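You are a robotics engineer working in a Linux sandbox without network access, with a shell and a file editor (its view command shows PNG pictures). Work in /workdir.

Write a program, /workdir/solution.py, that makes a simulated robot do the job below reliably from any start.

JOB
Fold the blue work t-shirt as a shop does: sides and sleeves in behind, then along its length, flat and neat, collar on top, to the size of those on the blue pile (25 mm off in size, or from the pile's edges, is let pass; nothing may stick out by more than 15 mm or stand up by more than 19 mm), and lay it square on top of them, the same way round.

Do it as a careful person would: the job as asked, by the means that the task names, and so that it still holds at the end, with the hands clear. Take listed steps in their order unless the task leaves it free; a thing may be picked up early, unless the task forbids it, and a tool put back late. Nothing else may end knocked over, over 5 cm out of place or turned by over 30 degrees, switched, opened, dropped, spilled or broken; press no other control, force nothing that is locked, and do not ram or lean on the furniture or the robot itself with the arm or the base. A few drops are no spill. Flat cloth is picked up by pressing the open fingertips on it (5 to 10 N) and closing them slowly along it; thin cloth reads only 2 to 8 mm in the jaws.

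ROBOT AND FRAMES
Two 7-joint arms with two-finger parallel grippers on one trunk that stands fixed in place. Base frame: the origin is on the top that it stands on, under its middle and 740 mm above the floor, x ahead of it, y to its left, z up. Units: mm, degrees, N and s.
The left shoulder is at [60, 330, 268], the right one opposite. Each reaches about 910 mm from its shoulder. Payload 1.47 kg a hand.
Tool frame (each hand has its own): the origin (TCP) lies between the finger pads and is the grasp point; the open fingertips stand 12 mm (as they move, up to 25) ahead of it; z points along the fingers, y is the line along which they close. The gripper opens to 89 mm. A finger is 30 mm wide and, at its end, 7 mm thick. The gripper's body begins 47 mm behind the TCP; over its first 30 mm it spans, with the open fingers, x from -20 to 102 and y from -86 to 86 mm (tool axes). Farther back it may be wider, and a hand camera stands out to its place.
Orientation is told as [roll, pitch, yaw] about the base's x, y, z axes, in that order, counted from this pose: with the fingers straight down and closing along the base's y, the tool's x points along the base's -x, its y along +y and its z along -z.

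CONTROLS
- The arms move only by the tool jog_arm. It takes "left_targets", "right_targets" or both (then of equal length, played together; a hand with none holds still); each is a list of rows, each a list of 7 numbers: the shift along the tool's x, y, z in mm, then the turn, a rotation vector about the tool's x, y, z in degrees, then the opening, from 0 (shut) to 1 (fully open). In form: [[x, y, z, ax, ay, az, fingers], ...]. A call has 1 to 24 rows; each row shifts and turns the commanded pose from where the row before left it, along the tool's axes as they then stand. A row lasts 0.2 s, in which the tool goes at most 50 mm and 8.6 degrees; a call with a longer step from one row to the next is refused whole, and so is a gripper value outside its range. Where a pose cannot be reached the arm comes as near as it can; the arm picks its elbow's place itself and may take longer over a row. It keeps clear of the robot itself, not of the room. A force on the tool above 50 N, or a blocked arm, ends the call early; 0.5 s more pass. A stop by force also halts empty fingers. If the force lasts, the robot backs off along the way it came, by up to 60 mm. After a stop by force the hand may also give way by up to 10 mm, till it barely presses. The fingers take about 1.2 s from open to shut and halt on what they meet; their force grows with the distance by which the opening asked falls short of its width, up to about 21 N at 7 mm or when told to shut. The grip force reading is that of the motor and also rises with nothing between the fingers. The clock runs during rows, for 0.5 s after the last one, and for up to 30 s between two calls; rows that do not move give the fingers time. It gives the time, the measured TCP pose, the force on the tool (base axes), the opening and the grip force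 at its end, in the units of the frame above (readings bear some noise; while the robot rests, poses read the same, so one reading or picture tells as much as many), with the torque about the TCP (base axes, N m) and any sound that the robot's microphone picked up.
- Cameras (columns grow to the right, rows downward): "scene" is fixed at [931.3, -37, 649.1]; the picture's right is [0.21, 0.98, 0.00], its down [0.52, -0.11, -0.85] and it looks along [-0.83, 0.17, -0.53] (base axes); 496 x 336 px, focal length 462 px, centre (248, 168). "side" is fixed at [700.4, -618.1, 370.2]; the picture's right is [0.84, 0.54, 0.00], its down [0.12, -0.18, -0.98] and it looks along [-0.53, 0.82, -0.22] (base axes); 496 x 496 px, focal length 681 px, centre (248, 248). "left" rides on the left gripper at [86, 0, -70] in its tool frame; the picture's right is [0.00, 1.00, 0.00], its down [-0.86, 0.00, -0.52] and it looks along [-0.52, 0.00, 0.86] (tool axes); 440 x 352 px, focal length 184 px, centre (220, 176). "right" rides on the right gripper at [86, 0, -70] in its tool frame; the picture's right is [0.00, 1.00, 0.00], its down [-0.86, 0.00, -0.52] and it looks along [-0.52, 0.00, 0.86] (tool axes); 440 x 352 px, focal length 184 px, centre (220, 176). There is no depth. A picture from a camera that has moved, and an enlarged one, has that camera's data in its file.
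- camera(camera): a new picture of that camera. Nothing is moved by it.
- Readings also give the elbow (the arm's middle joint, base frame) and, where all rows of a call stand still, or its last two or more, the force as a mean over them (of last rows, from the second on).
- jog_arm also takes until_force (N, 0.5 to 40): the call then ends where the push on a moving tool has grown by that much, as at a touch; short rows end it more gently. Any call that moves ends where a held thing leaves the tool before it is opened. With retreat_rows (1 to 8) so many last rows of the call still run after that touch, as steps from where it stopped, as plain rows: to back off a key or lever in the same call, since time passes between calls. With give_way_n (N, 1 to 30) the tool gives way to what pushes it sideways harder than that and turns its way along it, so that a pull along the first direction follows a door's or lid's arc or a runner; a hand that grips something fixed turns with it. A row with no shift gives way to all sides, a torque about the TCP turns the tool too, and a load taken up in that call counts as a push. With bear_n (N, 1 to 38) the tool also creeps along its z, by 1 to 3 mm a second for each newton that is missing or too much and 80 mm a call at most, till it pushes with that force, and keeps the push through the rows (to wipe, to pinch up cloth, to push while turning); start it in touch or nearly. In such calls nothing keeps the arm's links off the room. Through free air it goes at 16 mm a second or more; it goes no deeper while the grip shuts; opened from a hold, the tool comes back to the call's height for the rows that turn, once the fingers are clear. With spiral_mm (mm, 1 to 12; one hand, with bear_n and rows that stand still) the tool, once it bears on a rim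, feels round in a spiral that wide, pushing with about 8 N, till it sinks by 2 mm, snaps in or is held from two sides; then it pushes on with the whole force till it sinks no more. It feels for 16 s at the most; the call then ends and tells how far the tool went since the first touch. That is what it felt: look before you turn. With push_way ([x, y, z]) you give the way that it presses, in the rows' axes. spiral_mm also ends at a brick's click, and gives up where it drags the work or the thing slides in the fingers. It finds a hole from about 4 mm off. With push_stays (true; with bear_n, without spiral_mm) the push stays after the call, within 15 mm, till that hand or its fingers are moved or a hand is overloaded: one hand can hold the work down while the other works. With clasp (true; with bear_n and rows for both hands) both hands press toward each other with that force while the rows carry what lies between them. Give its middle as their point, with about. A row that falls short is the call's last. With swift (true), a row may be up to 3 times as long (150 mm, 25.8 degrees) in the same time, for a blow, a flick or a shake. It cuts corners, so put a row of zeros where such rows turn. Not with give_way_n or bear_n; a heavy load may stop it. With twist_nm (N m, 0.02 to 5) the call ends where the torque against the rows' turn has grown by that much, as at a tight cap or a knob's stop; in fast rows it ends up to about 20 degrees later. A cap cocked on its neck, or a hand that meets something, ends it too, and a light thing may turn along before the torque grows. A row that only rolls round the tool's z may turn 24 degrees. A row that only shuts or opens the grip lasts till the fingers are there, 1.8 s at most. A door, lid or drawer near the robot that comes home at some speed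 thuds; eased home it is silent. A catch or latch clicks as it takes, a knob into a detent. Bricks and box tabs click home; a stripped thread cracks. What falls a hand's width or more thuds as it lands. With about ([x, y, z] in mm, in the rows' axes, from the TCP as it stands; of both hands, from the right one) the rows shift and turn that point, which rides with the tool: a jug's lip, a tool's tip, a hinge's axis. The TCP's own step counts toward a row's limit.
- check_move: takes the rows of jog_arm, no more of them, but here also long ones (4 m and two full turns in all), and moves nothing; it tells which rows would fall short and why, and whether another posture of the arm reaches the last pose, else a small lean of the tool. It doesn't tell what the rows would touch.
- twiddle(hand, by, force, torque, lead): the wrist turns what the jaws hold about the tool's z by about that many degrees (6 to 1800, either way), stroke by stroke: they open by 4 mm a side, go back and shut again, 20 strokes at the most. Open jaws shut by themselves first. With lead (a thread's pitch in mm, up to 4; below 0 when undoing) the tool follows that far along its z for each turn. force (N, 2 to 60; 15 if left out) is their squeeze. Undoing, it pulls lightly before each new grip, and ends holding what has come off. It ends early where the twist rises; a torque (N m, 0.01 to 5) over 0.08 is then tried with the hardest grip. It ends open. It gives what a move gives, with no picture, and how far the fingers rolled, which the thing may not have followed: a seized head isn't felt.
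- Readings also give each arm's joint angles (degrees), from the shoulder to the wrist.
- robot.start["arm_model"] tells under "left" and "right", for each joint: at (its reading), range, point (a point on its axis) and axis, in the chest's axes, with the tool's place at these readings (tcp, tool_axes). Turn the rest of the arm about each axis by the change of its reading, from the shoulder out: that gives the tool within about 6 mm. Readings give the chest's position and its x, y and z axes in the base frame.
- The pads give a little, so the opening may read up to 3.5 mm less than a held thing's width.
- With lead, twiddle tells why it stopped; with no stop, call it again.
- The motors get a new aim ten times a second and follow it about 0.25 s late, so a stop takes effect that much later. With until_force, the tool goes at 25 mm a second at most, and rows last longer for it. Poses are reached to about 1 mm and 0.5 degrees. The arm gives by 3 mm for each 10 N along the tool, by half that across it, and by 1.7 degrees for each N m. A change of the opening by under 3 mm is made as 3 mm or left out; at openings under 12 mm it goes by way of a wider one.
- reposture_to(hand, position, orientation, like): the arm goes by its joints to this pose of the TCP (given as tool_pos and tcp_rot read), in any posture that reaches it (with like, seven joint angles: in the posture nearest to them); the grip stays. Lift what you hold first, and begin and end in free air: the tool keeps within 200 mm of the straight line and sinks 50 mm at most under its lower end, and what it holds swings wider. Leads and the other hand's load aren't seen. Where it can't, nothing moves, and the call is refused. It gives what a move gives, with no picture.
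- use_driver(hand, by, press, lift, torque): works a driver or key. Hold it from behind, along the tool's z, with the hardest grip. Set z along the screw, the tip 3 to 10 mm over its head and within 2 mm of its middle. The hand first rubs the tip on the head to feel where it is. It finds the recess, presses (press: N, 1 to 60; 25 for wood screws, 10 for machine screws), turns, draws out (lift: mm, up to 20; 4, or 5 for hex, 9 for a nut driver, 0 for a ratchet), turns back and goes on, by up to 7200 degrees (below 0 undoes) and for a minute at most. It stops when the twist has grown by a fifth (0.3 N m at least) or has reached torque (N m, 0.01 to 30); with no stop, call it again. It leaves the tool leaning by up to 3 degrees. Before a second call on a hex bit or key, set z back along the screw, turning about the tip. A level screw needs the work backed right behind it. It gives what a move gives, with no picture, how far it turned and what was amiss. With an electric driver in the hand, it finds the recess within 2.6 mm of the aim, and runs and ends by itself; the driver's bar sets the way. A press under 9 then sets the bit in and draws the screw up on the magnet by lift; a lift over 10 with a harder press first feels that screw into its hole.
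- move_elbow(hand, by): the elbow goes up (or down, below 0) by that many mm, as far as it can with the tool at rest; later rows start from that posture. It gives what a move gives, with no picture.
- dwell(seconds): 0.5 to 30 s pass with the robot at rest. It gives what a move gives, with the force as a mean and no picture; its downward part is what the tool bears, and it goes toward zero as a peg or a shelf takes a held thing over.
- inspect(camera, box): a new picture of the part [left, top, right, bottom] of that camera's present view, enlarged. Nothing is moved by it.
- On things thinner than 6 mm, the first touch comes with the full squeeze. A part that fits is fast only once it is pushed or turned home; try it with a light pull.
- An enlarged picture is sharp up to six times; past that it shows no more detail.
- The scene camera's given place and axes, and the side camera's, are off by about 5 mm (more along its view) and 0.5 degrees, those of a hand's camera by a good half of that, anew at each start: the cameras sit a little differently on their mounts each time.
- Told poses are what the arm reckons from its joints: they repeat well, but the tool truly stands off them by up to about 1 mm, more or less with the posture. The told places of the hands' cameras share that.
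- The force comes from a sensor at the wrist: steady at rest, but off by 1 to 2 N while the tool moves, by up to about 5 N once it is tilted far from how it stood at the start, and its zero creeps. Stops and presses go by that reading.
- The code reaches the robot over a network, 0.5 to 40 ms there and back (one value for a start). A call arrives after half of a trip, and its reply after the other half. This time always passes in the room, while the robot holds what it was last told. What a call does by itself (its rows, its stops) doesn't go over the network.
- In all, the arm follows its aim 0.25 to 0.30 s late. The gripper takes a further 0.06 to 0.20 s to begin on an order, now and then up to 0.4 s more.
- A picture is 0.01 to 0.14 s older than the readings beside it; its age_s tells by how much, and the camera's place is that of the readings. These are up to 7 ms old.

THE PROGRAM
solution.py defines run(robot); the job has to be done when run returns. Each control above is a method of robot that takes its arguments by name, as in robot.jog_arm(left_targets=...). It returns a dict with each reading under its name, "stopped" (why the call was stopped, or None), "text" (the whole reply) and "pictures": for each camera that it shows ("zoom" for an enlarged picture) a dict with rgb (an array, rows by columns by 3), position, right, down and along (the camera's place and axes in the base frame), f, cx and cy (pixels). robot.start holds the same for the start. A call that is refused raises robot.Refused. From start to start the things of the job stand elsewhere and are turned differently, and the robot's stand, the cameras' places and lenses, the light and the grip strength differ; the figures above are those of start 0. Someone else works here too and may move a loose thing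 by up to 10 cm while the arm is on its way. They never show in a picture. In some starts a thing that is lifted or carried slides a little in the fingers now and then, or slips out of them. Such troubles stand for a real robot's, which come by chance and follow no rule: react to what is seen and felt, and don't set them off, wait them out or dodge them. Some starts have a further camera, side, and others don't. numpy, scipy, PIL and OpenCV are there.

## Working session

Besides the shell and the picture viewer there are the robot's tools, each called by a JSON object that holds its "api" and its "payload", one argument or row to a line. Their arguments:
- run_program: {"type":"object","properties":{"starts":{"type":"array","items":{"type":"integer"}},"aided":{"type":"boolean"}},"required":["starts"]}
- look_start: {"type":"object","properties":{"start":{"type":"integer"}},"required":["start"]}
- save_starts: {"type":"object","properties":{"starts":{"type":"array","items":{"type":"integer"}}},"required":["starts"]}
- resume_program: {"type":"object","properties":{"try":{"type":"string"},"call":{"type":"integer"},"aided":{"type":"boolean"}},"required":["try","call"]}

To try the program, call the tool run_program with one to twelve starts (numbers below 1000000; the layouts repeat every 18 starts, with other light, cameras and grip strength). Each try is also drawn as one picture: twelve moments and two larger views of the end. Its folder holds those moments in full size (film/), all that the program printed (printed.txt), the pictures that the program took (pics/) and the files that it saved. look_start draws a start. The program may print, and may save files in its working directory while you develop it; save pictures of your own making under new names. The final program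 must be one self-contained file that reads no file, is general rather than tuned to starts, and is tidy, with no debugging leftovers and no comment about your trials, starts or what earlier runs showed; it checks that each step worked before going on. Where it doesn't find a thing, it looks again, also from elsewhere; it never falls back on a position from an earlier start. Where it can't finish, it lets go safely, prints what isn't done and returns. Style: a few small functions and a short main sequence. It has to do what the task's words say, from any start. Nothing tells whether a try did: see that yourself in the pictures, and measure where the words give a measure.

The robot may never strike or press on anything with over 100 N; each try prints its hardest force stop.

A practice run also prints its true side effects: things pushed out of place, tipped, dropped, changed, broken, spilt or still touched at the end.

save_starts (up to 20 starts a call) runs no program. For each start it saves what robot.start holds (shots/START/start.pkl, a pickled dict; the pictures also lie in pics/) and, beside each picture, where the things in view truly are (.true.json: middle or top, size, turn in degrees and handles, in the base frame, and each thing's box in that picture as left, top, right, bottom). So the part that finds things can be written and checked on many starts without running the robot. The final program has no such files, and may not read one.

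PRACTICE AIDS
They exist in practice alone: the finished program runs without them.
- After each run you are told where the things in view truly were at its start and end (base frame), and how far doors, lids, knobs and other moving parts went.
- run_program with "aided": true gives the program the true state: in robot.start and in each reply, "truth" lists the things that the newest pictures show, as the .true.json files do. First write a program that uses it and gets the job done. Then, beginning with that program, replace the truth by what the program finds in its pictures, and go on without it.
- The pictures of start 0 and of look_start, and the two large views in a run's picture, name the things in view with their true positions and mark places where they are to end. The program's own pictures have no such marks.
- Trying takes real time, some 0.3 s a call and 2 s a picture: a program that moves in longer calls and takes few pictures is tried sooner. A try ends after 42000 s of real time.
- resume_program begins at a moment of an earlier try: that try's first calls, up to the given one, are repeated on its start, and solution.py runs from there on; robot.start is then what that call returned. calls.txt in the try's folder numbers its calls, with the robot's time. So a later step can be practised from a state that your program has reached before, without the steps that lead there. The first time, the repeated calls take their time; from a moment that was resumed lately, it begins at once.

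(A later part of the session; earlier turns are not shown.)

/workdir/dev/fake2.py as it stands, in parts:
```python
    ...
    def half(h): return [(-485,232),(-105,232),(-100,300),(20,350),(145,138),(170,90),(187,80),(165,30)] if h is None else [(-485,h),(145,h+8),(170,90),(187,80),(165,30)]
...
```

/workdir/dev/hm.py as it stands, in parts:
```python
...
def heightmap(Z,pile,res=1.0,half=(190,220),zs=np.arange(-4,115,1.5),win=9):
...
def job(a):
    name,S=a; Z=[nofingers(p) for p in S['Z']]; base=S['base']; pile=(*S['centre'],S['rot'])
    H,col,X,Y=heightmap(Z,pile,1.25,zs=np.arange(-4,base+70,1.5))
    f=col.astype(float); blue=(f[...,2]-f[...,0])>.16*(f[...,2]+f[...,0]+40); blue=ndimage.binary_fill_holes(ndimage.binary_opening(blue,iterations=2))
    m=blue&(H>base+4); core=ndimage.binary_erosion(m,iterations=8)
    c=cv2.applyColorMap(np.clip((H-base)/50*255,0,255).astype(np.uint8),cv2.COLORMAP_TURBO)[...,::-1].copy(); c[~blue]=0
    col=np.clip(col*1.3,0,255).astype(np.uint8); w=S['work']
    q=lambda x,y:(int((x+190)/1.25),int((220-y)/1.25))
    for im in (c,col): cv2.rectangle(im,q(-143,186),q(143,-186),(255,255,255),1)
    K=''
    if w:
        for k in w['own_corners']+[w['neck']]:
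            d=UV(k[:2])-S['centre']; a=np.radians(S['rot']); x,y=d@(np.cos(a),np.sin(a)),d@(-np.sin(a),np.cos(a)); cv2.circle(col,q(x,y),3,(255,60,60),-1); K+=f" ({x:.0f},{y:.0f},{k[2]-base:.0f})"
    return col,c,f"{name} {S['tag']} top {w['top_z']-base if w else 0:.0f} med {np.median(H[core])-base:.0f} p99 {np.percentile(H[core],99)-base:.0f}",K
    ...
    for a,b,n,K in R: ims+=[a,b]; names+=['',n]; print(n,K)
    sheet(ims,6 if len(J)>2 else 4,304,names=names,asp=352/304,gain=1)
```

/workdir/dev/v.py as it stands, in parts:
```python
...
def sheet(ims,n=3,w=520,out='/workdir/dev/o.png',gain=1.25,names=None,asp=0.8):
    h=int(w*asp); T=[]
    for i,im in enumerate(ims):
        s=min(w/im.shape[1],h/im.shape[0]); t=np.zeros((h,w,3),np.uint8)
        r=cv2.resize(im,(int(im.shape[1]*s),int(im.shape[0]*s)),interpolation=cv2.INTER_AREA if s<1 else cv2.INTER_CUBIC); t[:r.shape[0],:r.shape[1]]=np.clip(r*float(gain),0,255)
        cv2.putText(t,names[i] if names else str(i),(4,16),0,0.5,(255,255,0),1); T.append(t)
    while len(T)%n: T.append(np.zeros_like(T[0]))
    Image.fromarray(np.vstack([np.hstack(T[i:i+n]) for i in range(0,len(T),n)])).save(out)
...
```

{"api": "run_program", "payload": {
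  "starts": [0,1,2,3,4,6,7,8,9,12,14,15],
  "aided": true
}}

```text
start 0: the program ran to its end; ended at 194 s after 118 calls; force stops 0; side effects: none; picture: runs/021_start0/film.png
truly, at the start (base frame, mm): blue work t-shirt middle [260.0, -3.0, 17.0], its own corners (two of the hem, then the upper outer ends) [[237.0, -206.0, 2.0], [282.0, -28.0, 6.0], [282.0, -110.0, 1.0], [63.0, -201.0, 3.0]], the middle of its top edge [60.0, 14.0, 6.0], 29% lying open; folded blue t-shirt middle [540.0, 449.0, 29.0], turned 45.0 degrees; folded blue t-shirt middle [535.0, 451.0, 9.0], turned 42.0 degrees
truly, at the end (base frame, mm): blue work t-shirt middle [344.0, 30.0, 7.0], its own corners (two of the hem, then the upper outer ends) [[129.0, -239.0, 2.0], [168.0, -285.0, 2.0], [445.0, 197.0, 6.0], [536.0, 107.0, 1.0]], the middle of its top edge [540.0, 256.0, 2.0], 48% lying open
Not done: stopped in row 2 (right hand): the arm was blocked (forearm on the other arm); the commanded pose is now the measured one

start 1: the program ran to its end; ended at 235 s after 142 calls; force stops 0; side effects: none; picture: runs/021_start1/film.png
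truly, at the start (base frame, mm): blue work t-shirt middle [319.0, 78.0, 17.0], its own corners (two of the hem, then the upper outer ends) [[328.0, -126.0, 2.0], [344.0, 57.0, 6.0], [358.0, -23.0, 1.0], [155.0, -148.0, 3.0]], the middle of its top edge [118.0, 64.0, 6.0], 29% lying open; folded blue t-shirt middle [604.0, 486.0, 29.0], turned 54.0 degrees; folded blue t-shirt middle [593.0, 478.0, 9.0], turned 51.0 degrees
truly, at the end (base frame, mm): blue work t-shirt middle [601.0, 443.0, 55.0], its own corners (two of the hem, then the upper outer ends) [[461.0, 448.0, 56.0], [535.0, 588.0, 54.0], [521.0, 440.0, 65.0], [485.0, 472.0, 53.0]], the middle of its top edge [466.0, 557.0, 41.0], 28% lying open; folded blue t-shirt middle [581.0, 445.0, 29.0], turned 59.0 degrees; folded blue t-shirt middle [576.0, 444.0, 9.0], turned 55.0 degrees
over [ 3. 20.  1. 19.] (array([ 749.33704509, -101.34470404]), np.float64(-75.95498822938615))
Not done: stopped in row 3 (left hand): the held thing left the tool; the commanded pose is now the measured one

start 2: the program ran to its end; ended at 171 s after 102 calls; force stops 0; side effects: crew pile was pushed out of place; picture: runs/021_start2/film.png
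truly, at the start (base frame, mm): blue work t-shirt middle [302.0, 102.0, 17.0], its own corners (two of the hem, then the upper outer ends) [[306.0, -102.0, 2.0], [327.0, 81.0, 6.0], [339.0, 0.0, 1.0], [133.0, -120.0, 3.0]], the middle of its top edge [102.0, 93.0, 6.0], 29% lying open; folded blue t-shirt middle [636.0, 474.0, 29.0], turned 47.0 degrees; folded blue t-shirt middle [628.0, 473.0, 9.0], turned 45.0 degrees
truly, at the end (base frame, mm): blue work t-shirt middle [361.0, 46.0, 16.0], its own corners (two of the hem, then the upper outer ends) [[204.0, -265.0, 2.0], [223.0, -246.0, 2.0], [516.0, 186.0, 1.0], [484.0, 100.0, 11.0]], the middle of its top edge [544.0, 256.0, 5.0], 37% lying open; folded blue t-shirt middle [596.0, 415.0, 29.0], turned 59.0 degrees; folded blue t-shirt middle [590.0, 415.0, 9.0], turned 55.0 degrees
Not done: the shirt does not lie open

start 3: the program ran to its end; ended at 202 s after 111 calls; force stops 1, the hardest at 55 N; side effects: none; picture: runs/021_start3/film.png
truly, at the start (base frame, mm): blue work t-shirt middle [309.0, 124.0, 17.0], its own corners (two of the hem, then the upper outer ends) [[254.0, -73.0, 2.0], [326.0, 96.0, 6.0], [314.0, 15.0, 1.0], [83.0, -41.0, 3.0]], the middle of its top edge [113.0, 172.0, 6.0], 29% lying open
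truly, at the end (base frame, mm): blue work t-shirt middle [344.0, 75.0, 12.0], its own corners (two of the hem, then the upper outer ends) [[133.0, -177.0, 6.0], [155.0, -175.0, 2.0], [461.0, 246.0, 8.0], [506.0, 103.0, 17.0]], the middle of its top edge [525.0, 274.0, 2.0], 39% lying open
Not done: stopped in row 3 (right hand): the force on the tool passed its limit at 55 N (the readings are from after the stop) (hand on the other arm); the commanded pose is now the measured one

start 4: the program ran to its end; ended at 228 s after 146 calls; force stops 0; side effects: none; picture: runs/021_start4/film.png
truly, at the start (base frame, mm): blue work t-shirt middle [275.0, 92.0, 17.0], its own corners (two of the hem, then the upper outer ends) [[248.0, -110.0, 2.0], [297.0, 67.0, 6.0], [296.0, -15.0, 1.0], [74.0, -101.0, 3.0]], the middle of its top edge [75.0, 114.0, 6.0], 29% lying open; folded blue t-shirt middle [573.0, 436.0, 29.0], turned 48.0 degrees; folded blue t-shirt middle [566.0, 434.0, 9.0], turned 45.0 degrees
truly, at the end (base frame, mm): blue work t-shirt middle [547.0, 495.0, 60.0], its own corners (two of the hem, then the upper outer ends) [[508.0, 574.0, 41.0], [518.0, 594.0, 44.0], [428.0, 505.0, 59.0], [525.0, 583.0, 54.0]], the middle of its top edge [461.0, 643.0, 9.0], 21% lying open; folded blue t-shirt middle [568.0, 445.0, 29.0], turned 47.0 degrees; folded blue t-shirt middle [567.0, 449.0, 9.0], turned 47.0 degrees
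over [ 30. -10.  -1.  24.] (array([759.01662097,  -5.31116801]), np.float64(88.61776683505929))

start 6: the program ran to its end; ended at 188 s after 116 calls; force stops 0; side effects: crew pile was pushed out of place; picture: runs/021_start6/film.png
truly, at the start (base frame, mm): blue work t-shirt middle [298.0, 120.0, 17.0], its own corners (two of the hem, then the upper outer ends) [[286.0, -84.0, 2.0], [321.0, 96.0, 6.0], [327.0, 15.0, 1.0], [112.0, -89.0, 3.0]], the middle of its top edge [97.0, 126.0, 6.0], 29% lying open; folded blue t-shirt middle [622.0, 501.0, 29.0], turned 63.0 degrees
truly, at the end (base frame, mm): blue work t-shirt middle [340.0, 33.0, 7.0], its own corners (two of the hem, then the upper outer ends) [[137.0, -234.0, 2.0], [136.0, -263.0, 1.0], [419.0, 212.0, 5.0], [534.0, 103.0, 1.0]], the middle of its top edge [538.0, 258.0, 2.0], 48% lying open; folded blue t-shirt middle [586.0, 437.0, 29.0], turned 57.0 degrees; folded blue t-shirt middle [585.0, 439.0, 9.0], turned 56.0 degrees
not all layers were caught
Not done: stopped in row 2 (left hand): the arm was blocked; the commanded pose is now the measured one

start 7: the program ran to its end; ended at 193 s after 116 calls; force stops 0; side effects: none; picture: runs/021_start7/film.png
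truly, at the start (base frame, mm): blue work t-shirt middle [322.0, 77.0, 17.0], its own corners (two of the hem, then the upper outer ends) [[290.0, -124.0, 2.0], [343.0, 52.0, 6.0], [340.0, -30.0, 1.0], [116.0, -112.0, 3.0]], the middle of its top edge [123.0, 103.0, 6.0], 29% lying open; folded blue t-shirt middle [634.0, 476.0, 29.0], turned 39.0 degrees; folded blue t-shirt middle [632.0, 480.0, 9.0], turned 37.0 degrees
truly, at the end (base frame, mm): blue work t-shirt middle [365.0, 54.0, 14.0], its own corners (two of the hem, then the upper outer ends) [[154.0, -214.0, 2.0], [191.0, -206.0, 11.0], [501.0, 214.0, 5.0], [528.0, 135.0, 2.0]], the middle of its top edge [551.0, 269.0, 2.0], 46% lying open
not all layers were caught
Not done: the cloth slipped out of the fingers

start 8: the program ran to its end; ended at 248 s after 143 calls; force stops 0; side effects: none; picture: runs/021_start8/film.png
truly, at the start (base frame, mm): blue work t-shirt middle [328.0, 87.0, 17.0], its own corners (two of the hem, then the upper outer ends) [[296.0, -115.0, 2.0], [349.0, 61.0, 6.0], [346.0, -21.0, 1.0], [123.0, -102.0, 3.0]], the middle of its top edge [129.0, 113.0, 6.0], 29% lying open; folded blue t-shirt middle [630.0, 478.0, 29.0], turned 44.0 degrees; folded blue t-shirt middle [625.0, 481.0, 9.0], turned 41.0 degrees
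truly, at the end (base frame, mm): blue work t-shirt middle [657.0, 463.0, 55.0], its own corners (two of the hem, then the upper outer ends) [[525.0, 529.0, 53.0], [626.0, 610.0, 49.0], [591.0, 481.0, 56.0], [577.0, 533.0, 57.0]], the middle of its top edge [565.0, 603.0, 41.0], 26% lying open; folded blue t-shirt middle [635.0, 470.0, 29.0], turned 44.0 degrees; folded blue t-shirt middle [634.0, 476.0, 9.0], turned 40.0 degrees
over [ 2. 19.  1. 15.] (array([ 751.57904217, -130.09587223]), np.float64(-79.40598247881769))
Not done: stopped in row 2 (left hand): the held thing left the tool; the commanded pose is now the measured one

start 9: the program ran to its end; ended at 226 s after 139 calls; force stops 0; side effects: crew pile was pushed out of place; picture: runs/021_start9/film.png
truly, at the start (base frame, mm): blue work t-shirt middle [365.0, 66.0, 17.0], its own corners (two of the hem, then the upper outer ends) [[339.0, -137.0, 2.0], [386.0, 41.0, 6.0], [386.0, -41.0, 1.0], [165.0, -130.0, 3.0]], the middle of its top edge [164.0, 85.0, 6.0], 29% lying open; folded blue t-shirt middle [662.0, 471.0, 29.0], turned 50.0 degrees; folded blue t-shirt middle [653.0, 467.0, 9.0], turned 48.0 degrees
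truly, at the end (base frame, mm): blue work t-shirt middle [628.0, 424.0, 55.0], its own corners (two of the hem, then the upper outer ends) [[499.0, 430.0, 49.0], [570.0, 558.0, 47.0], [553.0, 479.0, 73.0], [533.0, 469.0, 49.0]], the middle of its top edge [502.0, 542.0, 41.0], 28% lying open; folded blue t-shirt middle [625.0, 418.0, 29.0], turned 58.0 degrees; folded blue t-shirt middle [620.0, 418.0, 9.0], turned 54.0 degrees
over [16.  8. 11. 26.] (array([ 747.12398082, -138.17162326]), np.float64(-83.95945777854993))
Not done: stopped in row 6 (left hand): the held thing left the tool; the commanded pose is now the measured one

start 12: the program ran to its end; ended at 10 s after 6 calls; force stops 0; side effects: none; picture: runs/021_start12/film.png
truly, at the start (base frame, mm): blue work t-shirt middle [285.0, 129.0, 17.0], its own corners (two of the hem, then the upper outer ends) [[261.0, -74.0, 2.0], [306.0, 104.0, 6.0], [307.0, 22.0, 1.0], [88.0, -69.0, 3.0]], the middle of its top edge [84.0, 146.0, 6.0], 29% lying open
truly, at the end (base frame, mm): blue work t-shirt middle [285.0, 129.0, 17.0], its own corners (two of the hem, then the upper outer ends) [[261.0, -74.0, 2.0], [306.0, 104.0, 6.0], [307.0, 22.0, 1.0], [88.0, -69.0, 3.0]], the middle of its top edge [84.0, 146.0, 6.0], 29% lying open; folded blue t-shirt middle [651.0, 503.0, 9.0], turned 43.0 degrees; folded blue t-shirt middle [657.0, 501.0, 29.0], turned 45.0 degrees
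Not done: stopped in row 3 (left hand): the held thing left the tool; the commanded pose is now the measured one

start 14: the program ran to its end; ended at 192 s after 111 calls; force stops 1, the hardest at 52 N; side effects: none; picture: runs/021_start14/film.png
truly, at the start (base frame, mm): blue work t-shirt middle [322.0, 87.0, 17.0], its own corners (two of the hem, then the upper outer ends) [[314.0, -117.0, 2.0], [345.0, 64.0, 6.0], [352.0, -17.0, 1.0], [140.0, -125.0, 3.0]], the middle of its top edge [121.0, 89.0, 6.0], 29% lying open; folded blue t-shirt middle [615.0, 482.0, 29.0], turned 47.0 degrees; folded blue t-shirt middle [608.0, 481.0, 9.0], turned 45.0 degrees
truly, at the end (base frame, mm): blue work t-shirt middle [348.0, 31.0, 8.0], its own corners (two of the hem, then the upper outer ends) [[123.0, -194.0, 2.0], [135.0, -236.0, 2.0], [397.0, 207.0, 5.0], [524.0, 112.0, 7.0]], the middle of its top edge [543.0, 237.0, 2.0], 42% lying open
Not done: stopped in row 4 (right hand): the force on the tool passed its limit at 52 N (the readings are from after the stop) (hand on the other arm); the commanded pose is now the measured one

start 15: the program ran to its end; ended at 218 s after 139 calls; force stops 0; side effects: crew pile was pushed out of place; picture: runs/021_start15/film.png
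truly, at the start (base frame, mm): blue work t-shirt middle [320.0, 94.0, 17.0], its own corners (two of the hem, then the upper outer ends) [[307.0, -110.0, 2.0], [343.0, 70.0, 6.0], [348.0, -12.0, 1.0], [133.0, -114.0, 3.0]], the middle of its top edge [119.0, 101.0, 6.0], 29% lying open; folded blue t-shirt middle [587.0, 511.0, 29.0], turned 46.0 degrees; folded blue t-shirt middle [581.0, 512.0, 9.0], turned 43.0 degrees
truly, at the end (base frame, mm): blue work t-shirt middle [554.0, 460.0, 55.0], its own corners (two of the hem, then the upper outer ends) [[450.0, 500.0, 52.0], [458.0, 574.0, 53.0], [464.0, 469.0, 76.0], [483.0, 562.0, 63.0]], the middle of its top edge [418.0, 558.0, 41.0], 26% lying open; folded blue t-shirt middle [549.0, 456.0, 29.0], turned 59.0 degrees; folded blue t-shirt middle [543.0, 454.0, 9.0], turned 55.0 degrees
over [14.  2.  1. 13.] (array([723.5398523 , -61.91002035]), np.float64(-74.61088136297622))
Not done: stopped in row 3 (left hand): the held thing left the tool; the commanded pose is now the measured one
```

```bash
cd /workdir/dev; python3 - <<'E'
s=open('hm.py').read()
s=s.replace("""H,col,X,Y=heightmap(Z,pile,1.25,zs=np.arange(-4,base+70,1.5))""","""half=(190,220) if base>0 else (400,210); res=1.25
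    H,col,X,Y=heightmap(Z,pile,res,half,zs=np.arange(-4,base+(70 if base>0 else 52),1.5))""")
s=s.replace("q=lambda x,y:(int((x+190)/1.25),int((220-y)/1.25))","q=lambda x,y:(int((x+half[0])/res),int((half[1]-y)/res))")
s=s.replace("    for im in (c,col): cv2.rectangle(im,q(-143,186),q(143,-186),(255,255,255),1)","    if base>0:\n        for im in (c,col): cv2.rectangle(im,q(-143,186),q(143,-186),(255,255,255),1)")
s=s.replace("    sheet(ims,6 if len(J)>2 else 4,304,names=names,asp=352/304,gain=1)","""    if J[0][1]['base']>0: sheet(ims,6 if len(J)>2 else 4,304,names=names,asp=352/304,gain=1)
    else: sheet(ims,4,480,names=names,asp=210/400,gain=1)""")
open('hm.py','w').write(s)
E
time python3 hm.py 21 wall; cp o.png o1.png; python3 hm.py 21 fron; cp o.png o2.png; python3 hm.py 21 end; cp o.png o3.png
```

```text
21/0 wall top 30 med 11 p99 24  (-338,5,2) (-346,-176,0) (198,-194,-113) (219,3,10) (295,80,2)
21/1 wall top 35 med 11 p99 38  (-315,-4,7) (-343,-176,-2) (194,-193,-116) (224,1,1) (303,68,2)
21/2 wall top 35 med 16 p99 30  (-308,-40,2) (-261,-142,5) (179,-188,-90) (222,27,1) (298,96,2)
21/3 wall top 39 med 12 p99 35  (-307,-4,2) (-257,-168,-23) (212,-202,-82) (234,-18,2) (319,100,2)
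21/4 wall top 23 med 8 p99 23  (-337,8,2) (-334,-177,-1) (205,-195,-95) (212,-33,1) (308,95,2)
21/6 wall top 26 med 11 p99 23  (-335,-1,2) (-344,-177,3) (197,-193,-107) (219,-23,1) (298,82,2)
21/7 wall top 39 med 12 p99 36  (-313,-10,2) (-282,-167,-12) (191,-202,-100) (235,-5,6) (306,86,2)
21/8 wall top 29 med 10 p99 28  (-332,13,2) (-353,-173,3) (186,-192,-122) (228,-1,1) (290,72,2)
21/9 wall top 24 med 8 p99 22  (-339,13,2) (-345,-163,6) (183,-194,-105) (218,2,12) (304,78,2)
21/14 wall top 28 med 11 p99 30  (-335,27,2) (-351,-160,11) (183,-195,-102) (213,20,8) (299,78,2)
21/15 wall top 29 med 10 p99 26  (-336,6,2) (-350,-174,1) (193,-193,-109) (215,34,14) (293,84,2)
21/0 fron top 28 med 10 p99 24  (-328,-60,2) (-333,-120,2) (204,25,6) (205,-103,1) (313,-1,2)
21/1 fron top 32 med 20 p99 35  (-300,-51,3) (-341,-114,2) (189,35,5) (212,-74,1) (316,12,2)
21/2 fron top 61 med 28 p99 52  (-293,-132,2) (-266,-132,2) (246,-33,1) (163,-72,11) (316,-4,5)
21/3 fron top 45 med 32 p99 48  (-295,-39,10) (-278,-48,2) (263,41,8) (189,-91,17) (328,15,2)
21/4 fron top 28 med 14 p99 28  (-324,-55,2) (-334,-64,2) (198,93,5) (210,-97,15) (327,12,2)
21/6 fron top 29 med 11 p99 24  (-319,-62,2) (-340,-82,1) (196,54,5) (200,-105,1) (313,2,2)
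21/7 fron top 54 med 17 p99 52  (-292,-60,2) (-261,-81,11) (256,-3,5) (219,-78,2) (330,1,2)
21/8 fron top 30 med 11 p99 26  (-314,-54,2) (-347,-101,2) (186,25,5) (207,-96,1) (311,-11,2)
21/9 fron top 28 med 11 p99 24  (-331,-57,2) (-341,-102,2) (202,18,8) (210,-75,13) (319,-4,2)
21/14 fron top 32 med 16 p99 35  (-324,-50,2) (-342,-88,2) (192,61,5) (212,-97,7) (314,-23,2)
21/15 fron top 36 med 10 p99 30  (-325,-59,2) (-348,-91,2) (205,14,7) (210,-80,7) (307,1,2)
21/1 end top 47 med 28 p99 46  (-59,104,17) (99,113,15) (-35,49,26) (-26,96,14) (37,156,2)
21/4 end top 64 med 40 p99 68  (55,131,2) (75,138,6) (-50,144,20) (73,125,15) (75,211,-31)
21/8 end top 43 med 20 p99 34  (-38,119,14) (92,107,10) (-24,39,17) (3,86,18) (42,145,2)
21/9 end top 51 med 24 p99 46  (-57,113,10) (90,121,8) (14,93,34) (-6,105,10) (40,170,2)
21/15 end top 52 med 22 p99 46  (-13,108,13) (54,139,14) (-33,80,37) (57,111,24) (20,165,2)
real	0m23.856s
user	0m40.988s
sys	0m1.452s
```

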